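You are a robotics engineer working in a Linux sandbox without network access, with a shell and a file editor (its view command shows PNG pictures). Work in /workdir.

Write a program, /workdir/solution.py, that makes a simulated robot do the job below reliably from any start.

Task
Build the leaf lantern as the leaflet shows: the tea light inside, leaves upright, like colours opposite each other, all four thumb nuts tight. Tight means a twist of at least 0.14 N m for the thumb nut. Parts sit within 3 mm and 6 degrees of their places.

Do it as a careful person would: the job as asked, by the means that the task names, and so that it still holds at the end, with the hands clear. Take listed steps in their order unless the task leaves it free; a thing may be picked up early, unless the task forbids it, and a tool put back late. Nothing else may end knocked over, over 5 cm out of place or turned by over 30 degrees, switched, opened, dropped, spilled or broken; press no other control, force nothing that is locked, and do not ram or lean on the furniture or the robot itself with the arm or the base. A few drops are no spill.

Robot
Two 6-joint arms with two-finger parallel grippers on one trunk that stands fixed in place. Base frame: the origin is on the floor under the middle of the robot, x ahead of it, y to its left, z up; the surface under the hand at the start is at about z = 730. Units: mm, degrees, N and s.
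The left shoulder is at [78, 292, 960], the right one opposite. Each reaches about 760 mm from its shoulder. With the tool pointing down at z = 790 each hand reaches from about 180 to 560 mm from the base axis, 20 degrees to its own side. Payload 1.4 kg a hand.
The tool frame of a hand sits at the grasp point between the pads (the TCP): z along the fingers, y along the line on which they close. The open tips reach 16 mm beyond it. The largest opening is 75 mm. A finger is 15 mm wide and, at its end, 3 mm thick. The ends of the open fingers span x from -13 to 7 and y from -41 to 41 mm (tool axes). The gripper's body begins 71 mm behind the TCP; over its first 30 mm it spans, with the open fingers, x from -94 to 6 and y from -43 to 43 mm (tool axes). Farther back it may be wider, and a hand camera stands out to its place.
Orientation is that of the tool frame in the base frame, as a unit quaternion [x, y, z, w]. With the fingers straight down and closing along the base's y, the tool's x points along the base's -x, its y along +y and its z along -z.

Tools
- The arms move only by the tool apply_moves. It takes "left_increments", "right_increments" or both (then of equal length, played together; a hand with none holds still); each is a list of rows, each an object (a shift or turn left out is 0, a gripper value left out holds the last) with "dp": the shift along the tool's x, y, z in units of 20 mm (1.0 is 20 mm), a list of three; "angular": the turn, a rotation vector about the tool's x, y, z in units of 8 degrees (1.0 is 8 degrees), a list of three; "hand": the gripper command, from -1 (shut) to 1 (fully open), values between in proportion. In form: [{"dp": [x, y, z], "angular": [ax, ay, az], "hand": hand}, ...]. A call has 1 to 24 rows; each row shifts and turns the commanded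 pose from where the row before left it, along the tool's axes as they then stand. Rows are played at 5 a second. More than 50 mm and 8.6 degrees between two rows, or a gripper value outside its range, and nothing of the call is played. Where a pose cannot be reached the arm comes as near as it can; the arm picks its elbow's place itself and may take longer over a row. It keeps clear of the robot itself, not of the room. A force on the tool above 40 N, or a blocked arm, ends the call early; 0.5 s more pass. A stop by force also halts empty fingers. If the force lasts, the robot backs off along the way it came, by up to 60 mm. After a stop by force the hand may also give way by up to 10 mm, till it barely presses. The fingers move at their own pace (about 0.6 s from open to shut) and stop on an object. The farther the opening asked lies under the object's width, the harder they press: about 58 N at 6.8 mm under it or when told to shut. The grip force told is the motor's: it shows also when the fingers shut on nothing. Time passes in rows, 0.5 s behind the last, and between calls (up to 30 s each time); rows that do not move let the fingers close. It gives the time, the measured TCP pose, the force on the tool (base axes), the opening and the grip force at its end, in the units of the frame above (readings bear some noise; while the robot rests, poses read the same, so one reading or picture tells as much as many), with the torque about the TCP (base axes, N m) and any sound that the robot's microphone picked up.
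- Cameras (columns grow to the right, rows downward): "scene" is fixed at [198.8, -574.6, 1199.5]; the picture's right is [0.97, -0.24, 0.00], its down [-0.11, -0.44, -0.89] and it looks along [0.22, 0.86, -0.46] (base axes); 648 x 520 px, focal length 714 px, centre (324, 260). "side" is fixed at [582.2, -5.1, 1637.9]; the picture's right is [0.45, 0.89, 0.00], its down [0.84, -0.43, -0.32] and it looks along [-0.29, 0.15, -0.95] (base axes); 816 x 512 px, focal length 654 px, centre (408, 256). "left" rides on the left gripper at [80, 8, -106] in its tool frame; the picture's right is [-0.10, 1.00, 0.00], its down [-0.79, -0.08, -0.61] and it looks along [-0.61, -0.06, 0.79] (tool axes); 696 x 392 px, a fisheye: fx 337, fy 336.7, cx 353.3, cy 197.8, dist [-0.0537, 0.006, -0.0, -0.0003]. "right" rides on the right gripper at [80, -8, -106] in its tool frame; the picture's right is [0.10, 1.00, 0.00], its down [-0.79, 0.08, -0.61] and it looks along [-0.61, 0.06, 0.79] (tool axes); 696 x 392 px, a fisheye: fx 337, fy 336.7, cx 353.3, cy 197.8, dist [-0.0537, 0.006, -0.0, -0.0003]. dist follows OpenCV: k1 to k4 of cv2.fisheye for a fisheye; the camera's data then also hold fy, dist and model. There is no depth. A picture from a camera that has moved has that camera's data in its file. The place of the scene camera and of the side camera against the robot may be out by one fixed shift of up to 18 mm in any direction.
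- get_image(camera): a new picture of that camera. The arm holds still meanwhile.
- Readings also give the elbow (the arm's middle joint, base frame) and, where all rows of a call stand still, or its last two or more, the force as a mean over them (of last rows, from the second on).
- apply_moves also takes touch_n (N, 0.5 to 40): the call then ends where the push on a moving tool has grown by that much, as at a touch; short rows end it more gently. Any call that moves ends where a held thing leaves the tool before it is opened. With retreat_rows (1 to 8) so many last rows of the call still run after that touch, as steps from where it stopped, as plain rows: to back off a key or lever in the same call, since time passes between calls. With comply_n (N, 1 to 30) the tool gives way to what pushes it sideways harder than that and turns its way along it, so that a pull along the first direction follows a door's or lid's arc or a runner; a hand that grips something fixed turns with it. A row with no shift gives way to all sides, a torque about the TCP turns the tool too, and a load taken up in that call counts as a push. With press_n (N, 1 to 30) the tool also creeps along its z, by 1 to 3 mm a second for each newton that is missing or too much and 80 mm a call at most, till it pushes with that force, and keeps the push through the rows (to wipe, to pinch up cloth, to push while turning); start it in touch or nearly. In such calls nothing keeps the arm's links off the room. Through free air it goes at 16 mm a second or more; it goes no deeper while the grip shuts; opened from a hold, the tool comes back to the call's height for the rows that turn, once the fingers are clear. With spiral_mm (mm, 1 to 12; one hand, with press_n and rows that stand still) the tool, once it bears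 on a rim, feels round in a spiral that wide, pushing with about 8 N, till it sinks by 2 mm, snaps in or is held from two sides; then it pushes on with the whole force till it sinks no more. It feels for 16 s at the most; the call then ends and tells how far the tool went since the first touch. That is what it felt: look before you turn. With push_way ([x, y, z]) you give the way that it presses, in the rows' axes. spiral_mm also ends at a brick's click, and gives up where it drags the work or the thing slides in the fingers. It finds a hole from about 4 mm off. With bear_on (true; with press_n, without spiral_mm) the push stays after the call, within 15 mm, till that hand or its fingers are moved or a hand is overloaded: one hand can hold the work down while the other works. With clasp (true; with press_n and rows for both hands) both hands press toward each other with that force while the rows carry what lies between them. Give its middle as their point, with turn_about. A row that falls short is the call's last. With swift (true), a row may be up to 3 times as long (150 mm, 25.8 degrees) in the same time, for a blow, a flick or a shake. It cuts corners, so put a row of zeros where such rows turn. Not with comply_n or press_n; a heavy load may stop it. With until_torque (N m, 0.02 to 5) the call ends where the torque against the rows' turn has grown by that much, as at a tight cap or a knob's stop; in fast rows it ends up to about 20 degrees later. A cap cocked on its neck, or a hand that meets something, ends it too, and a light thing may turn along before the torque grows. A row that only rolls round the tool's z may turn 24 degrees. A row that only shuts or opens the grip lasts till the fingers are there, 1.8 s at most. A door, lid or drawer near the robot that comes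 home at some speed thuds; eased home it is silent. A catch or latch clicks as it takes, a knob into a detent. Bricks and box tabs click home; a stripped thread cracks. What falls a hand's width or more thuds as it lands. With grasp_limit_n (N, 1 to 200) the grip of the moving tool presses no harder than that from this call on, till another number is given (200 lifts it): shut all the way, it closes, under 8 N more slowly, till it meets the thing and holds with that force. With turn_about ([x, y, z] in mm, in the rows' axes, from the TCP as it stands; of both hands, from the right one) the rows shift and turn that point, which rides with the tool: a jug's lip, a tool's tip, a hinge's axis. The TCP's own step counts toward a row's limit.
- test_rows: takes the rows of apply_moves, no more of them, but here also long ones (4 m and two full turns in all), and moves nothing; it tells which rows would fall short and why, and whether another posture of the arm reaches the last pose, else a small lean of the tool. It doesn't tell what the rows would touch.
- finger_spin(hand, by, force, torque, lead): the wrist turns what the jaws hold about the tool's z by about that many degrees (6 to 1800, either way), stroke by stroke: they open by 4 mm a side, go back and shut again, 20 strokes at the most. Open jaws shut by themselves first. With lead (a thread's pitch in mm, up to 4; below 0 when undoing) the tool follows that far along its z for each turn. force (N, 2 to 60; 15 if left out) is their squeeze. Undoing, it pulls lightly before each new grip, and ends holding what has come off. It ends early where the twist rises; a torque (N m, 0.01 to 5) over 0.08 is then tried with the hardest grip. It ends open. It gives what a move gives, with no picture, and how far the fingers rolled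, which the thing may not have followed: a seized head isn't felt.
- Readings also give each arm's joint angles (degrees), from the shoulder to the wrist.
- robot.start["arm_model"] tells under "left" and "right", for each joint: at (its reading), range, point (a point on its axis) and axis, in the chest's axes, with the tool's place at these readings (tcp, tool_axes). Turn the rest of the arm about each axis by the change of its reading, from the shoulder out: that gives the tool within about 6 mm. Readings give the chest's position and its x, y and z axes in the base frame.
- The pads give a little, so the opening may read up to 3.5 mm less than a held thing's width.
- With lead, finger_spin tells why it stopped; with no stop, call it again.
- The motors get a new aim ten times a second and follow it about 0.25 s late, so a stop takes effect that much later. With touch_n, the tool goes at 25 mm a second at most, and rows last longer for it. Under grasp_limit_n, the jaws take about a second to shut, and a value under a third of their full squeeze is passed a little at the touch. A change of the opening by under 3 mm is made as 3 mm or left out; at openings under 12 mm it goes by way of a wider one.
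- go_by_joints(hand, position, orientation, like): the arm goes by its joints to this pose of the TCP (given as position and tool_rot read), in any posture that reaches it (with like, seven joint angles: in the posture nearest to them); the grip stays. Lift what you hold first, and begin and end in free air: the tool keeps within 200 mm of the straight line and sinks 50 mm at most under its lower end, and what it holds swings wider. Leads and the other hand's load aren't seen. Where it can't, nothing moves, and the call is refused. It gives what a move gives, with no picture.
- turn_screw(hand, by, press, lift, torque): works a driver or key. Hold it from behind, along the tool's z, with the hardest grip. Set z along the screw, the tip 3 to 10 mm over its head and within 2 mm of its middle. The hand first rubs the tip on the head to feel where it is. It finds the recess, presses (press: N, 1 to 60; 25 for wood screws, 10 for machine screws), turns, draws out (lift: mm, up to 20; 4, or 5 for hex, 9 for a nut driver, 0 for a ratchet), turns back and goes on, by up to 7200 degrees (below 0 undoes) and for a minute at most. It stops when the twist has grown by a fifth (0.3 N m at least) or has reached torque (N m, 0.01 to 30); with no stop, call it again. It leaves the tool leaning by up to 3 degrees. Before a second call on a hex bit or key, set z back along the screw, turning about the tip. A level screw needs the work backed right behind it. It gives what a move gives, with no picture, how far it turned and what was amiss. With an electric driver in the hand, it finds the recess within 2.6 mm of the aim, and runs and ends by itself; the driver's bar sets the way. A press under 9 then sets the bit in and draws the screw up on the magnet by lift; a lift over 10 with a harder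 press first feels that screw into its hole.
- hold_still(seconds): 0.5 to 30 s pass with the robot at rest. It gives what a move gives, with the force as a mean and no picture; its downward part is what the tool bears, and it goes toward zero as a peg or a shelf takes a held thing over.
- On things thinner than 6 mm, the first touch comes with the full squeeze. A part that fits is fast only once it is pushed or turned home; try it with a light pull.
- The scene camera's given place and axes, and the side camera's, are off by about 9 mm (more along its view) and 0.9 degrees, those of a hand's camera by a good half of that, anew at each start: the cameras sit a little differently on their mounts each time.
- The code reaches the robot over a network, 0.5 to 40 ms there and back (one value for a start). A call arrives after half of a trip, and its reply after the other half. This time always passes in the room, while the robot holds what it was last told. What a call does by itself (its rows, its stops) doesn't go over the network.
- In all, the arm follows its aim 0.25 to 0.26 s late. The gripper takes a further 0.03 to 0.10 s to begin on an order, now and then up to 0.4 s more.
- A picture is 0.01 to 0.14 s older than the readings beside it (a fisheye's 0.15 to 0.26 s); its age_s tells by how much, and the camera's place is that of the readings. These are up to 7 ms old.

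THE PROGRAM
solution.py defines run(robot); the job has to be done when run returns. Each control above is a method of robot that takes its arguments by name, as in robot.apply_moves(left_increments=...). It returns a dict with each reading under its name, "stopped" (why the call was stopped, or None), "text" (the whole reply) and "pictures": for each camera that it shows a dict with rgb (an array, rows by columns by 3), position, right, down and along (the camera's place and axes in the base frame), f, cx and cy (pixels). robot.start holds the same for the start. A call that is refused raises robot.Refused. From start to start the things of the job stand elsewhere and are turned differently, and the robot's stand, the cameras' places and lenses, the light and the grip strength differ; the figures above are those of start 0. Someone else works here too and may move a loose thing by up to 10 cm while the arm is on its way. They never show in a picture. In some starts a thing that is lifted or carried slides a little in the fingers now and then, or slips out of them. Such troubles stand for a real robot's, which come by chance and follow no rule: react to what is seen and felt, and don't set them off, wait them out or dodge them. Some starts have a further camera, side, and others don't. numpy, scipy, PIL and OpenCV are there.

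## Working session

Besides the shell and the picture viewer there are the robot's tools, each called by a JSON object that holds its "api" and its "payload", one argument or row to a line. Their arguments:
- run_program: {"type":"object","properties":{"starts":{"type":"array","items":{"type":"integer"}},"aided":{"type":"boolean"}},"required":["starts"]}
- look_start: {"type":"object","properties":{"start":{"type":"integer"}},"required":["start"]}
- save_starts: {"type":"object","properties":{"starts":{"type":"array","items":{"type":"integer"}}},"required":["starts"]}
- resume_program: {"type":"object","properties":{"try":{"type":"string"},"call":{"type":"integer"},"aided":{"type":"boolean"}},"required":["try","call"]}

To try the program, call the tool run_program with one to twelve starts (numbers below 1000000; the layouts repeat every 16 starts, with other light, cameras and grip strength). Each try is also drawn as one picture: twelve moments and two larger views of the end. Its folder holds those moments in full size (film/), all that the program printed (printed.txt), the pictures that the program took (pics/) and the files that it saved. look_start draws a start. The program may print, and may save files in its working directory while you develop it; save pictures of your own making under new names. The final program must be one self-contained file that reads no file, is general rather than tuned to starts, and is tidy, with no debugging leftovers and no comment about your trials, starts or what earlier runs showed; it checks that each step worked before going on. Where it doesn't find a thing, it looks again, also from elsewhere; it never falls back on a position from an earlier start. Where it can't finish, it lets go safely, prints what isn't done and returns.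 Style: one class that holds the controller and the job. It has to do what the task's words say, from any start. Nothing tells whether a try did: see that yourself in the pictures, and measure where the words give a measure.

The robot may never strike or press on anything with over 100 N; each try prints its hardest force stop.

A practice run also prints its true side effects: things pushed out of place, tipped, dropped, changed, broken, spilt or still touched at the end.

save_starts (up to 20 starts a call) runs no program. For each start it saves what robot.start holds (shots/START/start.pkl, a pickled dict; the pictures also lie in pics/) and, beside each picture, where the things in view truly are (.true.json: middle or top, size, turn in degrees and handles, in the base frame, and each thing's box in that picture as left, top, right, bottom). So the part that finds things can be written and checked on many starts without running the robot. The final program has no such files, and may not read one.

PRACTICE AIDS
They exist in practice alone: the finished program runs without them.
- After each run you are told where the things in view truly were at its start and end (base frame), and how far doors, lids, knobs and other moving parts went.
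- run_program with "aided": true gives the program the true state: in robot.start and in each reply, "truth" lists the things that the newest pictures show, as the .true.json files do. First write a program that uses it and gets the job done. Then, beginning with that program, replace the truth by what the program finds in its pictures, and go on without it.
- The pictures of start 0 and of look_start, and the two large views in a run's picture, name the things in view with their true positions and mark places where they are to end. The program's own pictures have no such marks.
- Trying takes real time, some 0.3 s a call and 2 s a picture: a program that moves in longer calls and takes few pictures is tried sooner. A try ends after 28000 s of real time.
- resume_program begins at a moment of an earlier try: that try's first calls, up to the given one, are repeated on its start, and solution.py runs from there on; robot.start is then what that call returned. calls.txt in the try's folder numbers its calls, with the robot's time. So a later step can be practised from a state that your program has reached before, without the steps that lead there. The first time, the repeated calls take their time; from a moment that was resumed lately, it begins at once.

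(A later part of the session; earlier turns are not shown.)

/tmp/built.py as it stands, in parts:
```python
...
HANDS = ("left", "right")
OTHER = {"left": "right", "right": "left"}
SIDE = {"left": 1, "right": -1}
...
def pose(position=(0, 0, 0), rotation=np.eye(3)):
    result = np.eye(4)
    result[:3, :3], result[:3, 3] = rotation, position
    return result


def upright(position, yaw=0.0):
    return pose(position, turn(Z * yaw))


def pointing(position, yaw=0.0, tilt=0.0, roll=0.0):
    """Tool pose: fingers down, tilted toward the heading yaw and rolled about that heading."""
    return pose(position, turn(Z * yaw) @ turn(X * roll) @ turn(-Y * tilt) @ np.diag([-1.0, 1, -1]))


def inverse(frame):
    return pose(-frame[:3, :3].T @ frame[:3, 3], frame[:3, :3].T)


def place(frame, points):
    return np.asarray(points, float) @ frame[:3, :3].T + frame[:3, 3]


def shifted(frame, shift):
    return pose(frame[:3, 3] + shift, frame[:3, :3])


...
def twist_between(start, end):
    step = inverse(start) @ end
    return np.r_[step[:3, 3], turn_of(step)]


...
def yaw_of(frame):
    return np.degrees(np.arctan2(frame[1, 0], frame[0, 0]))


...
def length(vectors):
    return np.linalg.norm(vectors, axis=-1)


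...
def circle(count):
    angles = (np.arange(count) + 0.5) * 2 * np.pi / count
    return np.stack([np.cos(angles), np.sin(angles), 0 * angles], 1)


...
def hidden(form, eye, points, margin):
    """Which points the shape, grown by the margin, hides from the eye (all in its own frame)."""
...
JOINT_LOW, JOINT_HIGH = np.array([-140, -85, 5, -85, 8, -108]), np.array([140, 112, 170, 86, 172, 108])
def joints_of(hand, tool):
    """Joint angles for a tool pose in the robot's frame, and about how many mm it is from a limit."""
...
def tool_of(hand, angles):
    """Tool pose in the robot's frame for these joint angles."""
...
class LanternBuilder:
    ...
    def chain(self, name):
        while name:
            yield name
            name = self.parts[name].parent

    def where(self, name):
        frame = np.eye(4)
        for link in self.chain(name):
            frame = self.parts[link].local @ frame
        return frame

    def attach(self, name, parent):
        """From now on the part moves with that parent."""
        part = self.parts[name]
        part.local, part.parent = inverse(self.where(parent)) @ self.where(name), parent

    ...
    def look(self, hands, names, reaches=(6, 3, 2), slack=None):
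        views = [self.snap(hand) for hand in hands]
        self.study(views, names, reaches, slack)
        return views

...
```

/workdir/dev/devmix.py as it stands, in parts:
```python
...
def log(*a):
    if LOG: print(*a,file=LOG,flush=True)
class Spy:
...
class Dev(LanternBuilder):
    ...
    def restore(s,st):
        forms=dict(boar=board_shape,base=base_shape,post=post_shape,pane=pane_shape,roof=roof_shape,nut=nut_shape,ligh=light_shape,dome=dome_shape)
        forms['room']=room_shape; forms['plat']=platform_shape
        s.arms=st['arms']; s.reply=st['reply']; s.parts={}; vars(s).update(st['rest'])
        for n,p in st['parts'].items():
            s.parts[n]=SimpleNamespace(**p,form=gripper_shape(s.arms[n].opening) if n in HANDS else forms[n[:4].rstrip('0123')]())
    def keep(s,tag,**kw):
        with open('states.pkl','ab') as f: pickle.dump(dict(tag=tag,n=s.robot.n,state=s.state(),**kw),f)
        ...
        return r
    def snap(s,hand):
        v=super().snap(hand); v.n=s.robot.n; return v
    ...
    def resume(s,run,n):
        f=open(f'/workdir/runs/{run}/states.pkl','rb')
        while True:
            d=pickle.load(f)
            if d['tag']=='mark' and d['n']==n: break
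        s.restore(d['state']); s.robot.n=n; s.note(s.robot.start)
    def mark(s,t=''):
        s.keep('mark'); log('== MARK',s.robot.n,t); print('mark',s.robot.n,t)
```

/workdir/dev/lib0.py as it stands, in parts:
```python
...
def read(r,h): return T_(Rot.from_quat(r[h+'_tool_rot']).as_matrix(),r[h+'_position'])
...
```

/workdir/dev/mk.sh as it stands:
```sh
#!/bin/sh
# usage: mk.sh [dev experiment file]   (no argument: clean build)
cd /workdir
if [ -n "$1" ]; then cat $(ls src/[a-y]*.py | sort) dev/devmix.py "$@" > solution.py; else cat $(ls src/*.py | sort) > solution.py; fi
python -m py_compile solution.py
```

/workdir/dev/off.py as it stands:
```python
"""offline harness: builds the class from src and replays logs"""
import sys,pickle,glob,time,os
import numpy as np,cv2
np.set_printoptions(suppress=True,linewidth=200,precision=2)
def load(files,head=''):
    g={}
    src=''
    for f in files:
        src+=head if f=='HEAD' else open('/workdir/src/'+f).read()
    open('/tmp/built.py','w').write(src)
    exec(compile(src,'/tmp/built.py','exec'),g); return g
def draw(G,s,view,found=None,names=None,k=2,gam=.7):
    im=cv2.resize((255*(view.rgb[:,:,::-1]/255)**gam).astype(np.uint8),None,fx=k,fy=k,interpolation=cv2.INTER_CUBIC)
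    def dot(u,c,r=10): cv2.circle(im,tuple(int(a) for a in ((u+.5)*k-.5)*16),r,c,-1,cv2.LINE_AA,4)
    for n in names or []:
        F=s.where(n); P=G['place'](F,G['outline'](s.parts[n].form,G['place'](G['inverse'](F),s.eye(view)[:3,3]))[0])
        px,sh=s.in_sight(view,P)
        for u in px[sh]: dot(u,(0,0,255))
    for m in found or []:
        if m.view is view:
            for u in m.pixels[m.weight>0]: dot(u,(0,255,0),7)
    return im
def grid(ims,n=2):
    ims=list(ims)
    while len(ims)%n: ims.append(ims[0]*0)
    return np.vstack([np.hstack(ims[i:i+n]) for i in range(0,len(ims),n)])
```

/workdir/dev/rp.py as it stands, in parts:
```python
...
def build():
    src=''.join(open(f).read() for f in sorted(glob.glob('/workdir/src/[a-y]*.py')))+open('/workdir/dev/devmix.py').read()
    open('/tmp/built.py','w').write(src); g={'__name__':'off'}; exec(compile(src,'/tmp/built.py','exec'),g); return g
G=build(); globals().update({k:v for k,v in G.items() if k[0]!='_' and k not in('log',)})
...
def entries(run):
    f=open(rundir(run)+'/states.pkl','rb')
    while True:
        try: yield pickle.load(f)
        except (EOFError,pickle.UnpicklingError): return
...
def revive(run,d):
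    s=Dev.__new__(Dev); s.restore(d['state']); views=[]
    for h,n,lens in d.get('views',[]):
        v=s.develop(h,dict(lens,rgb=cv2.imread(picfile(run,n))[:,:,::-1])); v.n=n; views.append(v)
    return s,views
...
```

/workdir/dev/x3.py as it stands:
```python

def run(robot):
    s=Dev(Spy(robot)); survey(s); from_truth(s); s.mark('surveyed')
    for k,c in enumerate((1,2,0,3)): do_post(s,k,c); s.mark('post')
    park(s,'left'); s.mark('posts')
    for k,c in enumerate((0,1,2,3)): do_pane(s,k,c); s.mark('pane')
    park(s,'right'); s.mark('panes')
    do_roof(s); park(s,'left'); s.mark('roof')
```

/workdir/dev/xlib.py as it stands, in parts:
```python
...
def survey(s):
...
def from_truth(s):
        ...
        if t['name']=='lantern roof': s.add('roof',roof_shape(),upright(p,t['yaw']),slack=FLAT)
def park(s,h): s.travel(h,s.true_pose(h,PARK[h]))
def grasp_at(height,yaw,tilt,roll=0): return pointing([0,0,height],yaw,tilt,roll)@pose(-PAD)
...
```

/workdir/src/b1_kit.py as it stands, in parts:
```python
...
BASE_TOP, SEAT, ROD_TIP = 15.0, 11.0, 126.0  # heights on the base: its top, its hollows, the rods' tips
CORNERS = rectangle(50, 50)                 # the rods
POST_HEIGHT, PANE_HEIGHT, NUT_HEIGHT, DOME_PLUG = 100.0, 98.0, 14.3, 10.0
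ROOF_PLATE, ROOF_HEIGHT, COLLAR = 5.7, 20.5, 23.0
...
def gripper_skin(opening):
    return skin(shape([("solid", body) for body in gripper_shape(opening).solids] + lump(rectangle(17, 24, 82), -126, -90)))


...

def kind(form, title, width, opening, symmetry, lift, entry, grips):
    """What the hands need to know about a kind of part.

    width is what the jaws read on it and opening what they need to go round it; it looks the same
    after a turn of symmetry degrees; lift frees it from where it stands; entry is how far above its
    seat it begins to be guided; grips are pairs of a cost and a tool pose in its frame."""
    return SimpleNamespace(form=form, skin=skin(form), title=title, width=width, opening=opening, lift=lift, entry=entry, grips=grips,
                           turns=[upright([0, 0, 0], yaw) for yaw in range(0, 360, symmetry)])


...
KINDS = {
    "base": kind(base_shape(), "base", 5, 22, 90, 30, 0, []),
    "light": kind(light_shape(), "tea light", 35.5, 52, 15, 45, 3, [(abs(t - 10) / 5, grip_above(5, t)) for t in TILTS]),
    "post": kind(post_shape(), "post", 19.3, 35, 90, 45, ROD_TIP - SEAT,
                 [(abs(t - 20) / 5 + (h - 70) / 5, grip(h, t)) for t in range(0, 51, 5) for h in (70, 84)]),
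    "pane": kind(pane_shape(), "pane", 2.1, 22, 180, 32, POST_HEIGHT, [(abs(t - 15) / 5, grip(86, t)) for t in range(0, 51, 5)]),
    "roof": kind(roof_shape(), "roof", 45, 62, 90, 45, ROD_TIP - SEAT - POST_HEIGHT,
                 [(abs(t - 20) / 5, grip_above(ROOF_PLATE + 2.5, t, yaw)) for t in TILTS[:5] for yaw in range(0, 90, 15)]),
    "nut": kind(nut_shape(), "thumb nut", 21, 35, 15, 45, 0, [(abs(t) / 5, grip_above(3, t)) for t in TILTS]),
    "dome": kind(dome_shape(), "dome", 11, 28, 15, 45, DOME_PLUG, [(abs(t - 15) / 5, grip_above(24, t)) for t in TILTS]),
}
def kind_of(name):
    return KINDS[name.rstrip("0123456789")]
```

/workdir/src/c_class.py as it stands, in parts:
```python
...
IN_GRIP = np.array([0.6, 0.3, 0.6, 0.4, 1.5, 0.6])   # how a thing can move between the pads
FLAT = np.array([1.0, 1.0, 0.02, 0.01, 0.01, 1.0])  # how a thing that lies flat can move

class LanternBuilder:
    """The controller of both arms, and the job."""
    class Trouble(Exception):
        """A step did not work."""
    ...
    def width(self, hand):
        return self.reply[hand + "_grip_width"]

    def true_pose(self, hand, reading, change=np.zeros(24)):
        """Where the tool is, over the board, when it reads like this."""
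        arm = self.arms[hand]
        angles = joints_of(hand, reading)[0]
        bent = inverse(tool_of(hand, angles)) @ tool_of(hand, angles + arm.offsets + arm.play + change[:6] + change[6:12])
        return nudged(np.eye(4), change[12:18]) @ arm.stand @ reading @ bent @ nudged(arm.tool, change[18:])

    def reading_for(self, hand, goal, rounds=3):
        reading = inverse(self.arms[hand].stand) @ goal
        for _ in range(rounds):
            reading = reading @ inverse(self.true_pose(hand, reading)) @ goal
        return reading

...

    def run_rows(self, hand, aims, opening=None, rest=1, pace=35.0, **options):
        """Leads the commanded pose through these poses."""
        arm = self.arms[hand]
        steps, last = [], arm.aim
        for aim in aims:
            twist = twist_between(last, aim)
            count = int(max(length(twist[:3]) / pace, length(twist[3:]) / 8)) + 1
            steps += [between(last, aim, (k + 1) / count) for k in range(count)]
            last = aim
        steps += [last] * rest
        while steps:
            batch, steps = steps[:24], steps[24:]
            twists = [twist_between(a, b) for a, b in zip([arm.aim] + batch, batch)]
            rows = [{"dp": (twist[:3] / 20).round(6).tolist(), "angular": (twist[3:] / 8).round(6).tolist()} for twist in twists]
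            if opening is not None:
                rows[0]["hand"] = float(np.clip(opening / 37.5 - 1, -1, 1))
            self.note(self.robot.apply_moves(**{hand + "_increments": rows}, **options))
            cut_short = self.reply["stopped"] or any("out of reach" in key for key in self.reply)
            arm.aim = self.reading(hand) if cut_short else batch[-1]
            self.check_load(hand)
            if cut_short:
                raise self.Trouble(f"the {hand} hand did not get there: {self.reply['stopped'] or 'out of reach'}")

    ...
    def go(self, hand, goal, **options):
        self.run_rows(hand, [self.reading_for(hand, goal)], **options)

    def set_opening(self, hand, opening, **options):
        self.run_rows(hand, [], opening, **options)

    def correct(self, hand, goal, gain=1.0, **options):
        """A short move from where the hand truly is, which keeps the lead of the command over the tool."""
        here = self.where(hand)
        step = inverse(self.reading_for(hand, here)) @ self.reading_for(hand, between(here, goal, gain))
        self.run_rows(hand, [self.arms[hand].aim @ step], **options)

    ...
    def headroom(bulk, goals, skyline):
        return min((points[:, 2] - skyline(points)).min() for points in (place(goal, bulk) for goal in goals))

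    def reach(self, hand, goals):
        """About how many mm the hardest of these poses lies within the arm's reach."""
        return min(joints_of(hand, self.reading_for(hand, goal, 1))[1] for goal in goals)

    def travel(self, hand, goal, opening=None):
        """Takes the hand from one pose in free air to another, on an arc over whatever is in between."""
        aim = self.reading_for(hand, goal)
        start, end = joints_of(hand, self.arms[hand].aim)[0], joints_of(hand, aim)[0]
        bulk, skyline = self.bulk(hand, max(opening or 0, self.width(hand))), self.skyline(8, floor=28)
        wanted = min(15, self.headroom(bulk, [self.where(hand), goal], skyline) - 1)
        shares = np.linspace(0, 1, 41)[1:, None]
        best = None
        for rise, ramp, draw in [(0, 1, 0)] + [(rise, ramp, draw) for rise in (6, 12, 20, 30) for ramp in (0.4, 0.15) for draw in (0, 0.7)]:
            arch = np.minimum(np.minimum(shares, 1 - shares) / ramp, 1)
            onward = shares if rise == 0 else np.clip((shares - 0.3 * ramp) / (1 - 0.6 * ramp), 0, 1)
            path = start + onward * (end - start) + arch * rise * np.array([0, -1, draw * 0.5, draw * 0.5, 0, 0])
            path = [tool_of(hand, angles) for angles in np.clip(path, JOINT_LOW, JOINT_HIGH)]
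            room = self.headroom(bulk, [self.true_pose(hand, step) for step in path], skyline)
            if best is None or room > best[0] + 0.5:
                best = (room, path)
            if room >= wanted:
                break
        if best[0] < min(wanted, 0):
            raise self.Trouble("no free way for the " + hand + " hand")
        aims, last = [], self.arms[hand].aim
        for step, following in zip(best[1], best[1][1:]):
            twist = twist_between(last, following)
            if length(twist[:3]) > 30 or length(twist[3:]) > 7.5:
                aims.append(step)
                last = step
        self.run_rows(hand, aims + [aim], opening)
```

```bash
cd /workdir; python - <<'E'
p='src/c_class.py'; s=open(p).read()
a=s.index("        bulk, skyline = self.bulk(hand, max(opening or 0"); b=s.index("        aims, last = [], self.arms[hand].aim")
s=s[:a]+'''        bulk, tight, wide = self.bulk(hand, max(opening or 0, self.width(hand))), self.skyline(1), self.skyline(10, floor=28)
        shares = np.linspace(0, 1, 41)[1:, None]
        best = (np.inf, None)
        for rise, ramp, draw in [(0, 1, 0)] + [(rise, ramp, draw) for rise in (6, 12, 20, 30) for ramp in (0.4, 0.15) for draw in (0, 0.7)]:
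            if rise >= best[0]:
                break
            arch = np.minimum(np.minimum(shares, 1 - shares) / ramp, 1)
            onward = shares if rise == 0 else np.clip((shares - 0.3 * ramp) / (1 - 0.6 * ramp), 0, 1)
            path = start + onward * (end - start) + arch * rise * np.array([0, -1, draw * 0.5, draw * 0.5, 0, 0])
            path = [tool_of(hand, angles) for angles in np.clip(path, JOINT_LOW, JOINT_HIGH)]
            points = np.array([place(self.true_pose(hand, step), bulk) for step in path])
            cost = rise + 2 * np.clip(12 - (points[..., 2] - wide(points)).min(1), 0, 25).sum()
            if cost < best[0] and (points[..., 2] > tight(points)).all():
                best = (cost, path)
        if best[1] is None:
            raise self.Trouble(f"there is no free way for the {hand} hand")
'''+s[b:]
open(p,'w').write(s)
E
cat > src/g_plan.py <<'E'

    # ------------------------------------------------------------------------ choosing how to take a part

    def strain(self, hand, goal, rise, opening, skylines):
        """How awkward it is to come down to this pose from rise mm above; infinite where that can't be done."""
        goals = [shifted(goal, height * Z) for height in (rise, 0)]
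        joints = [joints_of(hand, self.reading_for(hand, step, 1)) for step in goals]
        margin = min(margin for _, margin in joints)
        if margin < 4:
            return np.inf
        tight, wide = (self.headroom(gripper_skin(opening), goals, skyline) for skyline in skylines)
        platform = inverse(self.where("platform"))
        blind = hidden(self.parts["platform"].form, (platform @ goals[0] @ self.arms[hand].mount)[:3, 3], place(platform, [goal[:3, 3]]), 0)
        if tight < 0.5:
            return np.inf
        return max(0, 30 - margin) / 4 + abs(joints[1][0][5]) / 40 + 4 * (wide < 0.5) + 8 * blind[0]

    def plan(self, name, seat, rise, grips=None, hands=HANDS):
        """The hand and the grip that best take the part from where it is down to the seat from rise mm above."""
        kind, skylines = kind_of(name), [self.skyline(margin, [name]) for margin in (1, 6)]
        best = SimpleNamespace(cost=np.inf)
        for cost, grip in sorted(grips or kind.grips, key=lambda entry: entry[0]):
            for hand in hands:
                total, turns = cost, []
                for frame, height, opening in ((self.where(name), kind.lift, kind.opening), (seat, rise, kind.release)):
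                    if total < best.cost:
                        strains = [self.strain(hand, frame @ spin @ grip, height, opening, skylines) for spin in kind.turns]
                        total += min(strains)
                        turns.append(kind.turns[np.argmin(strains)])
                if total < best.cost:
                    best = SimpleNamespace(cost=total, hand=hand, grip=turns[0] @ grip, turn=turns[1] @ inverse(turns[0]))
        return best if best.cost < np.inf else None
E
cat > src/h_handle.py <<'E'

    # ------------------------------------------------------------------------ taking and putting

    def park(self, hand):
        rest = pointing([290, 420 * SIDE[hand], 970])
        if length(twist_between(rest, self.arms[hand].aim)) > 20:
            self.travel(hand, self.true_pose(hand, rest))

    def watch(self, hand, name, reaches=(6, 3, 2), give=1.0):
        """A look at the part and at the lantern. Returns whether the part is seen where it is thought to be."""
        built = [other for other in self.parts if "base" in self.chain(other)]
        self.look([hand], [name, *(other for other in built if other != name)], reaches, {name: give * np.array(self.parts[name].slack)})
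        return self.parts[name].support > 0.45

    def steer(self, hand, goal, within=0.5):
        """Short moves until the readings put the hand at the goal. Returns whether any was needed."""
        for count in range(5):
            error = twist_between(goal, self.where(hand))
            if length(error[:3] * np.sqrt(1 - 0.85 * goal[2, :3] ** 2)) < within and length(error[3:]) < 1.2 * within:
                break
            self.correct(hand, goal, 0.8 if length(error) < 4 else 1.0)
        return count > 0

    def pick(self, hand, name, grip):
        """Grips the part where it is seen, and lifts it."""
        kind, part, arm = kind_of(name), self.parts[name], self.arms[hand]
        self.park(OTHER[hand])
        self.travel(hand, shifted(self.where(name) @ grip, 45 * Z), kind.opening)
        for height, give, reaches in ((45, 3, (12, 6, 3, 2)), (20, 1, (6, 3, 2))):
            if height < 45:
                self.correct(hand, shifted(self.where(name) @ grip, height * Z))
            if not self.watch(hand, name, reaches, give):
                self.lose(name)
                raise self.Trouble(f"the {kind.title} is not where it was")
        self.correct(hand, self.where(name) @ grip, pace=12)
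        self.watch(hand, name)
        self.steer(hand, self.where(name) @ grip, 1.0)
        self.set_opening(hand, 0)
        if abs(self.width(hand) - kind.width) > min(3, 0.6 * kind.width):
            raise self.Trouble(f"the fingers did not close on the {kind.title}")
        part.rest = None
        self.watch(hand, name)
        self.attach(name, hand)
        part.slack, arm.load, arm.held_width = IN_GRIP, name, self.width(hand)
        self.go(hand, shifted(self.where(hand), kind.lift * Z), pace=15)
        self.watch(hand, name, give=2)

    def offset(self, name, seat):
        return twist_between(seat, self.where(name))

    def line_up(self, hand, name, seat, height, within=0.5):
        """Brings the held part, by sight, to this height over the seat (a function that gives its pose)."""
        for attempt in range(4):
            if not self.steer(hand, seat() @ pose(height * Z) @ inverse(self.parts[name].local), within) and attempt:
                break
            self.watch(hand, name)

    def let_go(self, hand, name, parent):
        """Opens the fingers, sees where the part stays, and draws the hand out."""
        self.arms[hand].load = None
        self.set_opening(hand, kind_of(name).release)
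        self.attach(name, parent)
        self.parts[name].slack = SEATED if parent else FLAT
        self.watch(hand, name)
        self.back_off(hand)

    def back_off(self, hand):
        """Raises the hand until it is clear of everything, or as far as it reaches."""
        here, bulk, skyline = self.where(hand), self.bulk(hand, self.width(hand)), self.skyline(10, floor=28)
        for height in range(0, 160, 5):
            if self.headroom(bulk, [shifted(here, height * Z)], skyline) > 10 or self.reach(hand, [shifted(here, (height + 5) * Z)]) < 2:
                break
        if height:
            self.go(hand, shifted(here, height * Z), pace=20)

    def insert(self, hand, name, seat, hover):
        """Lowers the held part into its seat."""
        kind, part = kind_of(name), self.parts[name]

        def over(height):
            return seat() @ pose(height * Z) @ inverse(part.local)
        self.travel(hand, over(hover))
        self.watch(hand, name, give=2)
        for trial in [(0, 0, 0), (0, 0, 0), *(0.8 * circle(5))]:
            self.line_up(hand, name, lambda: seat() @ pose(trial), kind.entry + 3)
            push = self.offset(name, seat())[2] - max(kind.entry - 6, -2)
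            self.run_rows(hand, [shifted(self.arms[hand].aim, -push * Z)], pace=3)
            self.watch(hand, name)
            if self.offset(name, seat())[2] < max(kind.entry - 3, 1.5):
                break
            self.go(hand, over(kind.entry + 5))
        else:
            raise self.Trouble(f"the {kind.title} does not go in")
        for height in (80, 45, 18, 6, -2):
            if height < kind.entry - 8:
                self.correct(hand, over(height), pace=8 if height > 0 else 3)
                self.watch(hand, name)
E
python - <<'E'
p='/workdir/src/b1_kit.py'; s=open(p).read()
s=s.replace("def kind(form, title, width, opening, symmetry,","def kind(form, title, width, opening, release, symmetry,").replace("opening=opening, lift=lift, entry=entry, grips=grips,\n                           turns","opening=opening, release=release, lift=lift, entry=entry,\n                           grips=grips, turns")
s=s.replace('"base", 5, 22, 90','"base", 5, 22, 20, 90').replace("35.5, 52, 15","35.5, 52, 41, 15").replace("19.3, 35, 90","19.3, 35, 30, 90").replace("2.1, 22, 180","2.1, 22, 14, 180").replace("45, 62, 90","45, 62, 58, 90").replace("21, 35, 15","21, 35, 32, 15").replace("11, 28, 15","11, 28, 24, 15")
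s=s.replace("width is what the jaws read on it and opening what they need to go round it; it looks the same\n    after a turn of symmetry degrees;","width is what the jaws read on it, opening what they need to go round it and release to leave it;\n    it looks the same after a turn of symmetry degrees;")
open(p,'w').write(s)
p='/workdir/src/c_class.py'; s=open(p).read()
s=s.replace("FLAT = np.array","SEATED = np.array([0.4, 0.4, 0.4, 0.3, 0.3, 0.8])    # how a part can move in its seat\nFLAT = np.array")
open(p,'w').write(s)
p='/workdir/dev/devmix.py'; s=open(p).read()
a=s.index("    def run_rows"); b=s.index("    def snap")
s=s[:a]+s[b:]
s+='''
def brief(a):
    if isinstance(a,np.ndarray) and a.shape==(4,4): return f'<{a[:3,3]} z{a[:3,2]} yaw {yaw_of(a):.0f}>'
    if isinstance(a,SimpleNamespace) and hasattr(a,'cost'): return '{'+' '.join(f'{k}={brief(v)}' for k,v in vars(a).items())+'}'
    if isinstance(a,(list,tuple)): return '['+' '.join(brief(x) for x in a[:6])+']'
    if callable(a) or isinstance(a,SimpleNamespace): return '.'
    if isinstance(a,float): return '%.2f'%a
    return str(a)[:80]
def trace(name,pre=True,post=False):
    f=getattr(LanternBuilder,name,None)
    if f is None: return
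    def g(s,*a,**k):
        if pre: log('>>',name,*map(brief,a),*[f'{x}={brief(y)}' for x,y in k.items()])
        t=time.time(); r=f(s,*a,**k)
        if post: log('<<',name,*([] if pre else [x for x in a if isinstance(x,str)]),brief(r),'%.1fs'%(time.time()-t))
        return r
    setattr(Dev,name,g)
for n in 'pick insert let_go line_up lose put screw_on install search move_base recover'.split(): trace(n)
for n in 'plan offset'.split(): trace(n,False,True)
def guarded(fn):
    def run(robot):
        s=Dev(Spy(robot)); t=time.time()
        try: fn(s)
        except Exception as e:
            import traceback; log(traceback.format_exc()); print('EXC',s.robot.n,repr(e)[:200])
        print('%.0f s real, %.0f cpu'%(time.time()-t,time.process_time()))
    return run
'''
s=s.replace("s.keep('mark'); log('== MARK',s.robot.n,t); print('mark',s.robot.n,t)","s.keep('mark'); log('== MARK',s.robot.n,t); print(t,s.robot.n,end='; ')")
s=s.replace("s.restore(d['state']); s.robot.n=n;","s.restore(d['state']); s.robot.n=n\n        for a in s.arms.values(): vars(a).setdefault('load',None)\n        pass;")
open(p,'w').write(s)
p='/workdir/dev/xlib.py'; s=open(p).read()
s=s[:s.index('def park(s,h)')]
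s+='''
def lose(s,name): s.attach(name,None)
LanternBuilder.lose=lose
SIDES=[((50,0),90),((0,50),0),((0,-50),0),((-50,0),90)]
SEATS={'light':upright([0,0,12]),'roof':upright([0,0,111]),'dome':upright([0,0,111+ROOF_HEIGHT-DOME_PLUG])}
for k,c in enumerate((1,2,0,3)): SEATS[f'post{k}']=upright([*CORNERS[c],SEAT])
for k in range(4): SEATS[f'pane{k}']=upright([*SIDES[k][0],SEAT],SIDES[k][1])
def do(s,name):
    k=kind_of(name); hover=120 if name=='light' else k.entry+10
    P=s.plan(name,s.where('base')@SEATS[name],hover)
    seat=lambda: s.where('base')@SEATS[name]@P.turn
    s.pick(P.hand,name,P.grip); s.insert(P.hand,name,seat,hover); s.offset(name,seat()); s.let_go(P.hand,name,'base'); s.offset(name,seat()); s.mark(name)
'''
open(p,'w').write(s)
open('/workdir/dev/x3.py','w').write('''
@guarded
def run(s):
    survey(s); from_truth(s); s.mark('surveyed')
    for n in ['light']+[f'post{k}' for k in range(4)]+[f'pane{k}' for k in range(4)]+['roof']: do(s,n)
    for h in HANDS: s.park(h)
    s.mark('end')
''')
E
sh dev/mk.sh dev/xlib.py dev/x3.py; cd dev; python - <<'E'
from rp import *
import time
d=[d for d in entries('011_start6') if d['tag']=='mark'][0]; s,_=revive('011_start6',d)
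exec(open('xlib.py').read(),G)
for n,S in G['SEATS'].items():
    t=time.time(); P=s.plan(n,s.where('base')@S,120 if n=='light' else kind_of(n).entry+10); print(n,brief(P),'%.1f'%(time.time()-t))
E
```

```text
light None 0.4
roof {cost=1.67 hand=left grip=<[ 2.07  1.2  25.8 ] z[-0.3  -0.17 -0.94] yaw 30> turn=<[0. 0. 0.] z[0. 0. 1.] yaw 90>} 0.1
dome {cost=2.01 hand=right grip=<[-0.61  1.05 41.06] z[ 0.09 -0.15 -0.98] yaw 120> turn=<[0. 0. 0.] z[0. 0. 1.] yaw 105>} 0.1
post0 {cost=1.46 hand=right grip=<[-0.   -2.39 76.58] z[ 0.    0.34 -0.94] yaw -90> turn=<[0. 0. 0.] z[0. 0. 1.] yaw -90>} 0.1
post1 {cost=1.45 hand=left grip=<[-2.39  0.   76.58] z[ 0.34  0.   -0.94] yaw 180> turn=<[0. 0. 0.] z[0. 0. 1.] yaw 0>} 0.0
post2 {cost=1.34 hand=left grip=<[-2.39  0.   76.58] z[ 0.34  0.   -0.94] yaw 180> turn=<[0. 0. 0.] z[0. 0. 1.] yaw -90>} 0.0
post3 {cost=1.03 hand=left grip=<[-2.39  0.   76.58] z[ 0.34  0.   -0.94] yaw 180> turn=<[0. 0. 0.] z[0. 0. 1.] yaw 0>} 0.0
pane0 {cost=6.41 hand=right grip=<[-2.96  0.   92.34] z[ 0.42  0.   -0.91] yaw 180> turn=<[0. 0. 0.] z[0. 0. 1.] yaw 0>} 0.1
pane1 {cost=4.23 hand=right grip=<[-2.39  0.   92.58] z[ 0.34  0.   -0.94] yaw 180> turn=<[0. 0. 0.] z[0. 0. 1.] yaw 0>} 0.0
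pane2 {cost=2.91 hand=right grip=<[-1.81  0.   92.76] z[ 0.26  0.   -0.97] yaw 180> turn=<[0. 0. 0.] z[0. 0. 1.] yaw 0>} 0.0
pane3 {cost=3.30 hand=right grip=<[-1.81  0.   92.76] z[ 0.26  0.   -0.97] yaw 180> turn=<[0. 0. 0.] z[0. 0. 1.] yaw 0>} 0.0
```

```bash
cd /workdir; sed -i "s/^    seat=lambda: s.where('base')@SEATS\[name\]@P.turn/    if P is None: return print('noplan',name,end='; ')\n&/" dev/xlib.py; sh dev/mk.sh dev/xlib.py dev/x3.py
```

```text
(no output)
```

{"api": "run_program", "payload": {
  "starts": [6,30],
  "aided": true
}}

```text
start 6: the program ran to its end; ended at 249 s after 248 calls; force stops 1, the hardest at 47 N; side effects: lantern pane0 is still touched; picture: runs/012_start6/film.png
truly, at the start (base frame, mm): battery tea light middle [191.0, 38.0, 755.0], turned -123.0 degrees; grooved post middle [300.0, 287.0, 789.0], turned -90.0 degrees; lantern pane middle [344.0, -263.0, 788.0], turned -90.0 degrees; grooved post middle [300.0, 232.0, 789.0], turned -90.0 degrees; lantern pane middle [434.0, -263.0, 788.0], turned -90.0 degrees; grooved post middle [300.0, 177.0, 789.0], turned -90.0 degrees; lantern pane middle [479.0, -263.0, 788.0], turned -90.0 degrees; grooved post middle [300.0, 122.0, 789.0], turned -90.0 degrees; lantern pane middle [389.0, -263.0, 788.0], turned -90.0 degrees; lantern roof middle [417.0, 218.0, 749.0], turned 92.0 degrees; lantern dome middle [249.0, -386.0, 757.0], turned -15.0 degrees; thumb nut middle [299.0, 58.0, 746.0], turned -121.0 degrees; thumb nut middle [284.0, -33.0, 746.0], turned 175.0 degrees; thumb nut middle [302.0, -87.0, 746.0], turned 162.0 degrees; thumb nut middle [245.0, -35.0, 746.0], turned -118.0 degrees; lantern work board middle [350.0, -28.0, 745.0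], turned -90.0 degrees
truly, at the end (base frame, mm): battery tea light middle [191.0, 38.0, 755.0], turned -123.0 degrees; grooved post middle [364.0, 16.0, 801.0], turned -93.0 degrees; lantern pane middle [464.0, -34.0, 891.0], turned -95.0 degrees; grooved post middle [359.0, -84.0, 801.0], turned 178.0 degrees; lantern pane middle [434.0, -263.0, 788.0], turned -90.0 degrees; grooved post middle [464.0, 12.0, 801.0], turned -89.0 degrees; lantern pane middle [479.0, -263.0, 788.0], turned -90.0 degrees; grooved post middle [459.0, -89.0, 801.0], turned 176.0 degrees; lantern pane middle [389.0, -263.0, 788.0], turned -90.0 degrees; lantern roof middle [417.0, 218.0, 749.0], turned 92.0 degrees; lantern dome middle [249.0, -386.0, 757.0], turned -15.0 degrees; thumb nut middle [299.0, 58.0, 746.0], turned -121.0 degrees; thumb nut middle [284.0, -33.0, 746.0], turned 175.0 degrees; thumb nut middle [302.0, -87.0, 746.0], turned 162.0 degrees; thumb nut middle [245.0, -35.0, 746.0], turned -118.0 degrees; lantern base middle [411.0, -36.0, 803.0], turned -93.0 degrees
surveyed 28; noplan light; post0 78; post1 111; post2 145; post3 183; EXC 248 Trouble('the right hand did not get there: stopped in row 6 (right hand): the force on the tool passed its limit at 47 N (the readings are from after the stop); the commanded pose is now the measured 
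319 s real, 12 cpu

start 30: the program ran to its end; ended at 43 s after 29 calls; force stops 0; side effects: none; picture: runs/012_start30/film.png
truly, at the start (base frame, mm): battery tea light middle [232.0, 106.0, 755.0], turned 138.0 degrees; grooved post middle [300.0, 337.0, 789.0], turned -90.0 degrees; lantern pane middle [343.0, -213.0, 788.0], turned -90.0 degrees; grooved post middle [300.0, 282.0, 789.0], turned -90.0 degrees; lantern pane middle [433.0, -213.0, 788.0], turned -90.0 degrees; grooved post middle [300.0, 227.0, 789.0], turned -90.0 degrees; lantern pane middle [478.0, -213.0, 788.0], turned -90.0 degrees; grooved post middle [300.0, 172.0, 789.0], turned -90.0 degrees; lantern pane middle [388.0, -213.0, 788.0], turned -90.0 degrees; lantern roof middle [422.0, 292.0, 749.0], turned -51.0 degrees; lantern dome middle [222.0, -264.0, 757.0], turned -161.0 degrees; thumb nut middle [298.0, 113.0, 746.0], turned -153.0 degrees; thumb nut middle [301.0, 30.0, 746.0], turned 122.0 degrees; thumb nut middle [245.0, -8.0, 746.0], turned -90.0 degrees; thumb nut middle [295.0, -86.0, 746.0], turned -167.0 degrees; lantern base middle [405.0, 22.0, 803.0], turned -90.0 degrees
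truly, at the end (base frame, mm): battery tea light middle [232.0, 106.0, 755.0], turned 138.0 degrees; grooved post middle [300.0, 337.0, 789.0], turned -90.0 degrees; lantern pane middle [343.0, -213.0, 788.0], turned -90.0 degrees; grooved post middle [300.0, 282.0, 789.0], turned -90.0 degrees; lantern pane middle [433.0, -213.0, 788.0], turned -90.0 degrees; grooved post middle [300.0, 227.0, 789.0], turned -90.0 degrees; lantern pane middle [478.0, -213.0, 788.0], turned -90.0 degrees; grooved post middle [300.0, 172.0, 789.0], turned -90.0 degrees; lantern pane middle [388.0, -213.0, 788.0], turned -90.0 degrees; lantern roof middle [422.0, 292.0, 749.0], turned -51.0 degrees; lantern dome middle [222.0, -264.0, 757.0], turned -161.0 degrees; thumb nut middle [298.0, 113.0, 746.0], turned -153.0 degrees; thumb nut middle [301.0, 30.0, 746.0], turned 122.0 degrees; thumb nut middle [245.0, -8.0, 746.0], turned -90.0 degrees; thumb nut middle [295.0, -86.0, 746.0], turned -167.0 degrees; leaf pane middle [346.0, 508.0, 739.0], turned 0.0 degrees
surveyed 28; EXC 29 Trouble('there is no free way for the left hand')
34 s real, 4 cpu
```

```bash
cd /workdir; cat > dev/lg.sh <<'E'
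#!/bin/sh
# lg.sh RUN FROM TO : compact log between call numbers
awk -v a=$2 -v b=$3 '/^  #/{n=substr($1,2)+0} n>=a&&n<=b' /workdir/runs/$1*/log.txt | sed -E 's/apply_moves //; s/ \{\} / /; s/\[ +/[/g; s/ +/ /g; s/-?0\. /0 /g; s/-?0\.\]/0]/g; s/ T \[[^]]*\]//' | cut -c1-${4:-230}
E
chmod +x dev/lg.sh; dev/lg.sh 012_start6 28 78 190
```

```text
 #28 right 13 t 41.8 w 75.1 F [-1.4, 0.3, -0.7] 
== MARK 28 surveyed
<< plan light None 0.4s
<< plan post0 {cost=1.45 hand=right grip=<[0 -2.39 76.58] z[0 0.34 -0.94] yaw -90> turn=<[0 0 0] z[0 0 1.] yaw -90>} 0.1s
>> pick right post0 <[0 -2.39 76.58] z[0 0.34 -0.94] yaw -90>
 #29 left 2 t 43.3 w 75.1 F [-1.4, 0.3, -0.5] 
 #30 right 24 t 48.7 w 35.1 F [3.2, 2.8, 0.3] 
 #31 right 9 t 51.0 w 35.1 F [-0.9, -1.9, -0.5] 
 look [('right', 32)] board 0.88 right [0.97 1.6 0.16 0 0.18 -0.08] | post0 0.82/88 [0.49 -0.02 0.07 -0.18 0.18 0 ]
 #33 right 2 t 52.1 w 35.1 F [0.6, -0.4, 1.4] 
 look [('right', 34)] board 0.80 right [-0.89 1.4 -0.31 0.02 -0.05 -0.16] | post0 0.81/89 [-0.45 -0.09 -0.07 0.21 -0.11 -0.05]
 #35 right 3 t 53.3 w 35.1 F [0.5, -1.3, 1.0] 
 look [('right', 36)] board 0.98 right [0.66 0.47 -0.01 -0.03 0.1 0.01] | post0 0.71/53 [0.17 0.36 0.01 -0.1 -0.14 0.42]
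 #37 right 2 t 54.3 w 35.1 F [0.3, 0.2, 1.2] 
 #38 right 2 t 55.3 w 35.1 F [-0.4, -0.8, -0.4] 
 #39 right 2 t 56.2 w 35.1 F [-1.2, -2.3, 0.4] 
 #40 right 2 t 57.2 w 35.1 F [1.8, 1.7, -0.4] 
 #41 right 2 t 58.1 w 35.1 F [1.5, 1.2, -0.3] 
 #42 right 1 t 59.1 w 19.2 F [-1.2, -0.5, -0.1] 
 look [('right', 43)] board 1.00 right [1.22 -1.04 -0.32 0.08 0.08 0.18] | post0 0.51/85 [0.17 -0.17 0 0 0.15 0.17]
 #44 right 4 t 60.5 w 19.2 F [0.0, -0.2, -0.8] 
 look [('right', 45)] board 1.00 right [0.5 0.01 0.29 -0.03 0.09 0.01] | post0 0.83/97 [-0.29 -0.06 1.12 0.43 0.41 -0.24]
>> insert right post0 . 125.00
 #46 right 17 t 64.7 w 19.2 F [-0.2, 0.5, 0.1] 
 look [('right', 47)] board 1.00 right [0.5 1.16 -0.12 -0.19 0.09 -0.04] | post0 0.85/97 [0.03 -0.21 0.2 0.05 0.05 -0.09] | base 0.94/133 [-0.37 -0.08 0 0 0 0.16]
>> line_up right post0 . 118.00
 #48 right 2 t 65.7 w 19.2 F [0.0, 0.0, -0.1] 
 #49 right 2 t 66.7 w 19.2 F [-3.7, -1.8, -0.9] 
 look [('right', 50)] board 1.00 right [-0.23 0.61 -0.33 -0.07 -0.06 -0.07] | post0 0.90/97 [0.03 0.01 0.01 0.03 -0.04 -0.01] | base 0.94/136 [-0.01 0.02 0 0 0 -0.12]
 #51 right 2 t 67.7 w 19.2 F [-2.7, -1.8, -1.7] 
 #52 right 2 t 68.7 w 19.2 F [-1.6, -0.9, -0.8] 
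 #53 right 2 t 69.6 w 19.2 F [2.5, 2.0, -0.2] 
 #54 right 2 t 70.6 w 19.2 F [2.5, 0.9, 0.5] 
 look [('right', 55)] board 1.00 right [0.47 -0.11 0.41 0.08 0.1 -0.07] | post0 0.91/97 [0.05 -0.01 -0.01 -0.03 -0.05 -0.05] | base 0.91/137 [-0.05 -0.11 0 0 0 0.13]
 #56 right 2 t 71.6 w 19.2 F [1.2, 0.9, 0.5] 
 #57 right 2 t 72.5 w 19.2 F [0.6, 0.2, -0.2] 
 look [('right', 58)] board 0.99 right [-0.03 0.13 0.14 -0.02 0 0.04] | post0 0.83/97 [-0.01 -0.03 0.06 0.05 0.03 0.01] | base 0.94/137 [0.02 0.06 0 0 0 0.04]
 #59 right 2 t 73.6 w 19.2 F [-0.9, -1.0, -0.3] 
 #60 right 2 t 74.6 w 19.2 F [-2.2, -1.2, -1.6] 
 #61 right 2 t 75.5 w 19.2 F [0.4, 0.4, -0.8] 
 #62 right 2 t 76.5 w 19.2 F [-1.5, -1.3, -0.3] 
 look [('right', 63)] board 1.00 right [-0.37 -0.65 0.17 0.04 -0.01 0.1 ] | post0 0.89/97 [0.03 -0.05 0.02 -0.07 -0.02 -0.06] | base 0.95/137 [-0.01 0.17 0 0 0 -0.11]
<< offset post0 [0.94 0.35 118.06 -0.04 0.03 -0.03] 0.0s
 #64 right 5 t 78.1 w 19.2 F [0.9, 1.8, 0.1] 
 look [('right', 65)] board 0.98 right [0.08 -0.3 0.25 0.03 0.05 0.06] | post0 0.89/97 [0.03 0.03 -0.06 0.02 -0.01 -0.11] | base 0.92/139 [-0.09 -0.08 0 0 0 0.13]
<< offset post0 [0.75 -0.17 109.97 -0.06 -0.01 -0.2 ] 0.0s
 #66 right 5 t 79.7 w 19.2 F [-0.4, 0.5, 0.2] 
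 look [('right', 67)] board 0.99 right [-0.13 0.34 0.07 -0.04 -0.05 -0.01] | post0 0.87/97 [0.02 -0.02 0.07 0.02 -0.01 0 ] | base 0.93/145 [0.15 -0.01 0 0 0 -0.08]
 #68 right 6 t 81.6 w 19.2 F [0.2, -0.3, 0.2] 
 look [('right', 69)] board 1.00 right [-0.04 -0.24 0.1 0 0 0.01] | post0 0.89/97 [-0.03 0.24 0 0.26 0.02 0.04] | base 0.94/146 [0.01 0.13 0 0 0 -0.09]
 #70 right 5 t 83.2 w 19.2 F [-0.1, -0.7, -0.1] 
 look [('right', 71)] board 0.99 right [0.42 -0.03 0.19 0 0.04 -0.03] | post0 0.85/97 [0.04 -0.18 -0.04 -0.11 -0.05 -0.02] | base 0.96/139 [0.1 -0.07 0 0 0 -0.05]
 #72 right 3 t 84.5 w 19.2 F [-2.6, -0.6, 0.7] 
 look [('right', 73)] board 0.98 right [0.38 1.38 -0.59 -0.12 -0.04 -0.14] | post0 0.81/93 [0.11 -1.05 0.02 -0.78 -0.04 0.06] | base 0.93/147 [0.08 -0.2 0 0 0 0.08]
 #74 right 4 t 85.9 w 19.2 F [0.1, -0.3, 5.4] 
 look [('right', 75)] board 0.96 right [-0.21 -0.47 -0.03 0 -0.01 0.06] | post0 0.81/87 [0.08 0.19 -0.01 0.15 -0.08 -0.04] | base 0.95/149 [-0.01 0.12 0 0 0 0.05]
<< offset post0 [0.67 -0.66 0.32 -0.29 -0.19 0.05] 0.0s
>> let_go right post0 base
 #76 right 1 t 87.4 w 30.3 F [0.0, 0.9, 0.2] 
 look [('right', 77)] board 0.97 right [0.11 -0.43 0.36 0.06 0.01 0 ] | post0 0.87/90 [0.39 0.08 -0.2 0.01 0.05 -0.05] | base 0.95/150 [-0.01 0 0 0 0 -0.02]
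 #78 right 4 t 88.8 w 30.3 F [0.6, 0.6, -0.1] 
<< offset post0 [0.67 -0.78 0.26 -0.28 -0.04 0.02] 0.0s
== MARK 78 post0
<< plan post1 {cost=1.45 hand=left grip=<[-2.39 0 76.58] z[0.34 0 -0.94] yaw 180> turn=<[0 0 0] z[0 0 1.] yaw 0>} 0.0s
>> pick left post1 <[-2.39 0 76.58] z[0.34 0 -0.94] yaw 180>
```

```bash
cd /workdir; dev/lg.sh 012_start6 184 250 150 | grep -v "right 2 t" | sed -E 's/\| post[0-9] [^|]*//g'; grep -E "offset|MARK" runs/012_start6/log.txt | sed -n 5,20p; cd dev; python rp.py 012_start6 ../v/a.png 208,3,pane0,0 214,3,pane0,0 230,3,pane0,0 246,3,pane0,0
```

```text
 #184 left 21 t 193.4 w 30.3 F [0.2, -0.1, 0.3] 
 #185 right 15 t 197.0 w 22.2 F [0.1, -0.7, 0.7] 
 look [('right', 186)] board 0.88 right [-0.87 -0.29 -0.31 0.07 -0.04 0.08] | pane0 0.81/71 [0.54 -0.28 0.01 0.06 -0.01 0.05] | base 0.95/77 [-0.57 1.
 look [('right', 188)] board 0.97 right [-1.37 0.46 0.05 -0.07 -0.06 -0.14] | pane0 0.81/87 [-0.43 0.45 -0.01 0.11 0.01 -0.18] | base 0.96/73 [0.13 -0
 #189 right 3 t 199.4 w 22.2 F [-0.1, 0.3, 0.8] 
 look [('right', 190)] board 0.93 right [-0.32 0.07 0.26 -0.04 0.02 -0.06] | pane0 0.82/92 [0.69 0.06 0 0.01 0 0.06] | base 0.90/59 [0.11 0.25 0 0 0 -
 #191 right 1 t 200.4 w 1.9 F [-0.4, 0.0, 0.8] 
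 look [('right', 192)] board 0.90 right [-0.21 0.09 -0.01 -0.03 0.02 -0.03] | pane0 0.76/66 [0.13 -0.05 0 0.17 0 -0.05] | base 1.00/57 [0.14 0.55 0 0 
 #193 right 4 t 201.9 w 1.9 F [0.5, 0.7, -0.3] 
 look [('right', 194)] board 0.94 right [-0.59 0.5 0.36 -0.15 0.02 -0.09] | pane0 0.80/83 [0.65 -0.16 0.1 -0.17 -0.24 0.14] | base 0.99/72 [0.02 0.27 
>> insert right pane0 . 110.00
 #195 right 18 t 206.6 w 1.9 F [-1.1, -0.8, 0.2] 
 look [('right', 196)] board 0.99 right [1.86 -0.78 0.42 0.02 0.14 0.1 ] | pane0 0.61/80 [4.26 1.28 0.9 0.4 -2.26 0.78] | base 0.94/71 [-0.5 -1.4 0 0 
>> line_up right pane0 . 103.00
 look [('right', 202)] board 0.98 right [-0.02 0.3 0.55 -0.12 -0.03 -0.04] | pane0 0.66/81 [0.56 0.05 0.13 -0.01 -0.3 0.04] | base 0.91/78 [-0.11 -0.3
 look [('right', 206)] board 1.00 right [-0.91 0.44 0.52 -0.04 -0.06 -0.11] | pane0 0.61/80 [0.2 0.03 0.08 0.01 -0.07 0 ] | base 0.92/77 [0.17 -0.34 0
 look [('right', 212)] board 0.99 right [-1.02 0.67 0.23 -0.1 -0.09 -0.11] | pane0 0.61/81 [0.49 0 0.11 0.02 -0.25 -0.1 ] | base 0.90/77 [0.26 -0.34 0
 look [('right', 217)] board 0.97 right [-0.71 0.45 -0.03 -0.12 -0.11 -0.01] | pane0 0.69/81 [0.03 0.05 0.03 0 -0.02 0.06] | base 0.91/77 [0.8 -1.07 0
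<< offset pane0 [2.26 1.63 103.87 0.15 -0.08 0.6 ] 0.0s
 #218 right 5 t 224.8 w 1.9 F [1.8, 2.3, 9.7] 
 look [('right', 219)] board 1.00 right [-0.23 0.04 -0.45 -0.04 -0.05 0.03] | pane0 0.74/81 [0.33 0.07 0.08 0.1 -0.13 -0.13] | base 0.91/80 [0.26 -0.1
<< offset pane0 [3. 0.56 98.13 -0.06 -0.39 0.38] 0.0s
>> line_up right pane0 . 103.00
 look [('right', 226)] board 1.00 right [-0.76 0.31 0.51 -0.04 -0.07 -0.1 ] | pane0 0.64/81 [0.42 0.02 0.09 -0.05 -0.24 0.11] | base 0.89/80 [0.18 -0.
 look [('right', 232)] board 0.99 right [-0.59 -0.24 0.31 0.07 -0.08 -0.07] | pane0 0.73/82 [0.23 -0.15 0.02 0.01 -0.07 -0.23] | base 0.92/82 [1.31 -2
 look [('right', 238)] board 0.99 right [0.41 0.73 0.42 -0.13 0.17 -0.02] | pane0 0.72/82 [-0.13 0.34 -0.02 0.19 0.05 0.08] | base 0.86/85 [1.19 -1.2 
 look [('right', 243)] board 0.98 right [0.5 0.36 0.17 -0.07 0.11 0.06] | pane0 0.76/81 [-0.6 0.11 -0.16 0.12 0.3 -0.15] | base 0.91/80 [1.89 -1.72 0 
<< offset pane0 [-0.19 2.77 103.09 0.47 0.39 -1.31] 0.0s
 #244 right 5 t 246.0 w 1.9 F [-2.7, -0.4, 2.9] 
 look [('right', 245)] board 0.99 right [-0.14 0.03 0 0 0 0.01] | pane0 0.71/79 [-0.29 -0.05 -0.04 -0.03 0.17 -0.03] | base 0.97/79 [0.66 -0.64 0 0 0 
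<< offset pane0 [3.76 -2.11 96.97 -0.68 -0.23 -1.57] 0.0s
 #246 right 4 t 247.4 w 2.2 F [-3.8, 0.0, 17.2] 
 look [('right', 247)] board 0.41 right [-0.89 -0.26 -0.55 0.06 -0.14 -0.02] | pane0 0.76/77 [-2.11 0.69 0.06 0.34 1.37 -0.39] | base 0.53/76 [0.94 -0
 #248 right 7 t 249.1 w 1.9 F [-2.5, -1.7, 12.8] stopped in row 6 (right hand): the force on the tool passed its limit at 47 N (the readings are from 
Traceback (most recent call last):
 File "solution.py", line 1086, in run
 try: fn(s)
 ~~^^^
 File "solution.py", line 1135, in run
 for n in ['light']+[f'post{k}' for k in range(4)]+[f'pane{k}' for k in range(4)]+['roof']: do(s,n)
 ~~^^^^^
 File "solution.py", line 1130, in do
 s.pick(P.hand,name,P.grip); s.insert(P.hand,name,seat,hover); s.offset(name,seat()); s.let_go(P.hand,name,'base'); s.offset(name,seat()); s.mark(name
 ~~~~~~~~^^^^^^^^^^^^^^^^^^^^^^^^
 File "solution.py", line 1077, in g
 t=time.time(); r=f(s,*a,**k)
 ~^^^^^^^^^^
 File "solution.py", line 1010, in insert
 self.correct(hand, over(height), pace=8 if height > 0 else 3)
 ~~~~~~~~~~~~^^^^^^^^^^^^^^^^^^^^^^^^^^^^^^^^^^^^^^^^^^^^^^^^^
 File "solution.py", line 534, in correct
 self.run_rows(hand, [self.arms[hand].aim @ step], **options)
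 ~~~~~~~~~~~~~^^^^^^^^^^^^^^^^^^^^^^^^^^^^^^^^^^^^^^^^^^^^^^^
 File "solution.py", line 515, in run_rows
 raise self.Trouble(f"the {hand} hand did not get there: {self.reply['stopped'] or 'out of reach'}")
<run_path>.LanternBuilder.Trouble: the right hand did not get there: stopped in row 6 (right hand): the force on the tool passed its limit at 47 N (th

<< offset post0 [ 0.67 -0.78  0.26 -0.28 -0.04  0.02] 0.0s
== MARK 78 post0
<< offset post1 [ -0.32   0.15 117.27   0.08   0.3    0.08] 0.0s
<< offset post1 [ -1.24  -0.1  108.95   0.5   -0.24  -0.02] 0.0s
<< offset post1 [-1.12  0.19  0.51  0.13 -0.04  0.25] 0.0s
<< offset post1 [ 0.13 -0.11  0.23 -0.16 -0.09 -0.12] 0.0s
== MARK 111 post1
<< offset post2 [  0.64  -0.01 117.3   -0.04  -0.14  -0.26] 0.0s
<< offset post2 [  0.43   0.02 110.19  -0.09  -0.08  -0.35] 0.0s
<< offset post2 [-0.17  0.44  0.29  0.16 -0.05 -0.05] 0.0s
<< offset post2 [-0.48  0.59 -2.8  -0.01 -0.06  0.42] 0.0s
== MARK 145 post2
<< offset post3 [  0.03  -0.23 118.15   0.09  -0.21  -0.  ] 0.0s
<< offset post3 [ -0.96   0.34 109.32   0.11  -0.1    0.05] 0.0s
<< offset post3 [ 0.3  -0.54  0.18 -0.25 -0.2   0.08] 0.0s
<< offset post3 [ 0.07 -0.38 -2.12  0.08 -0.08  0.26] 0.0s
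```

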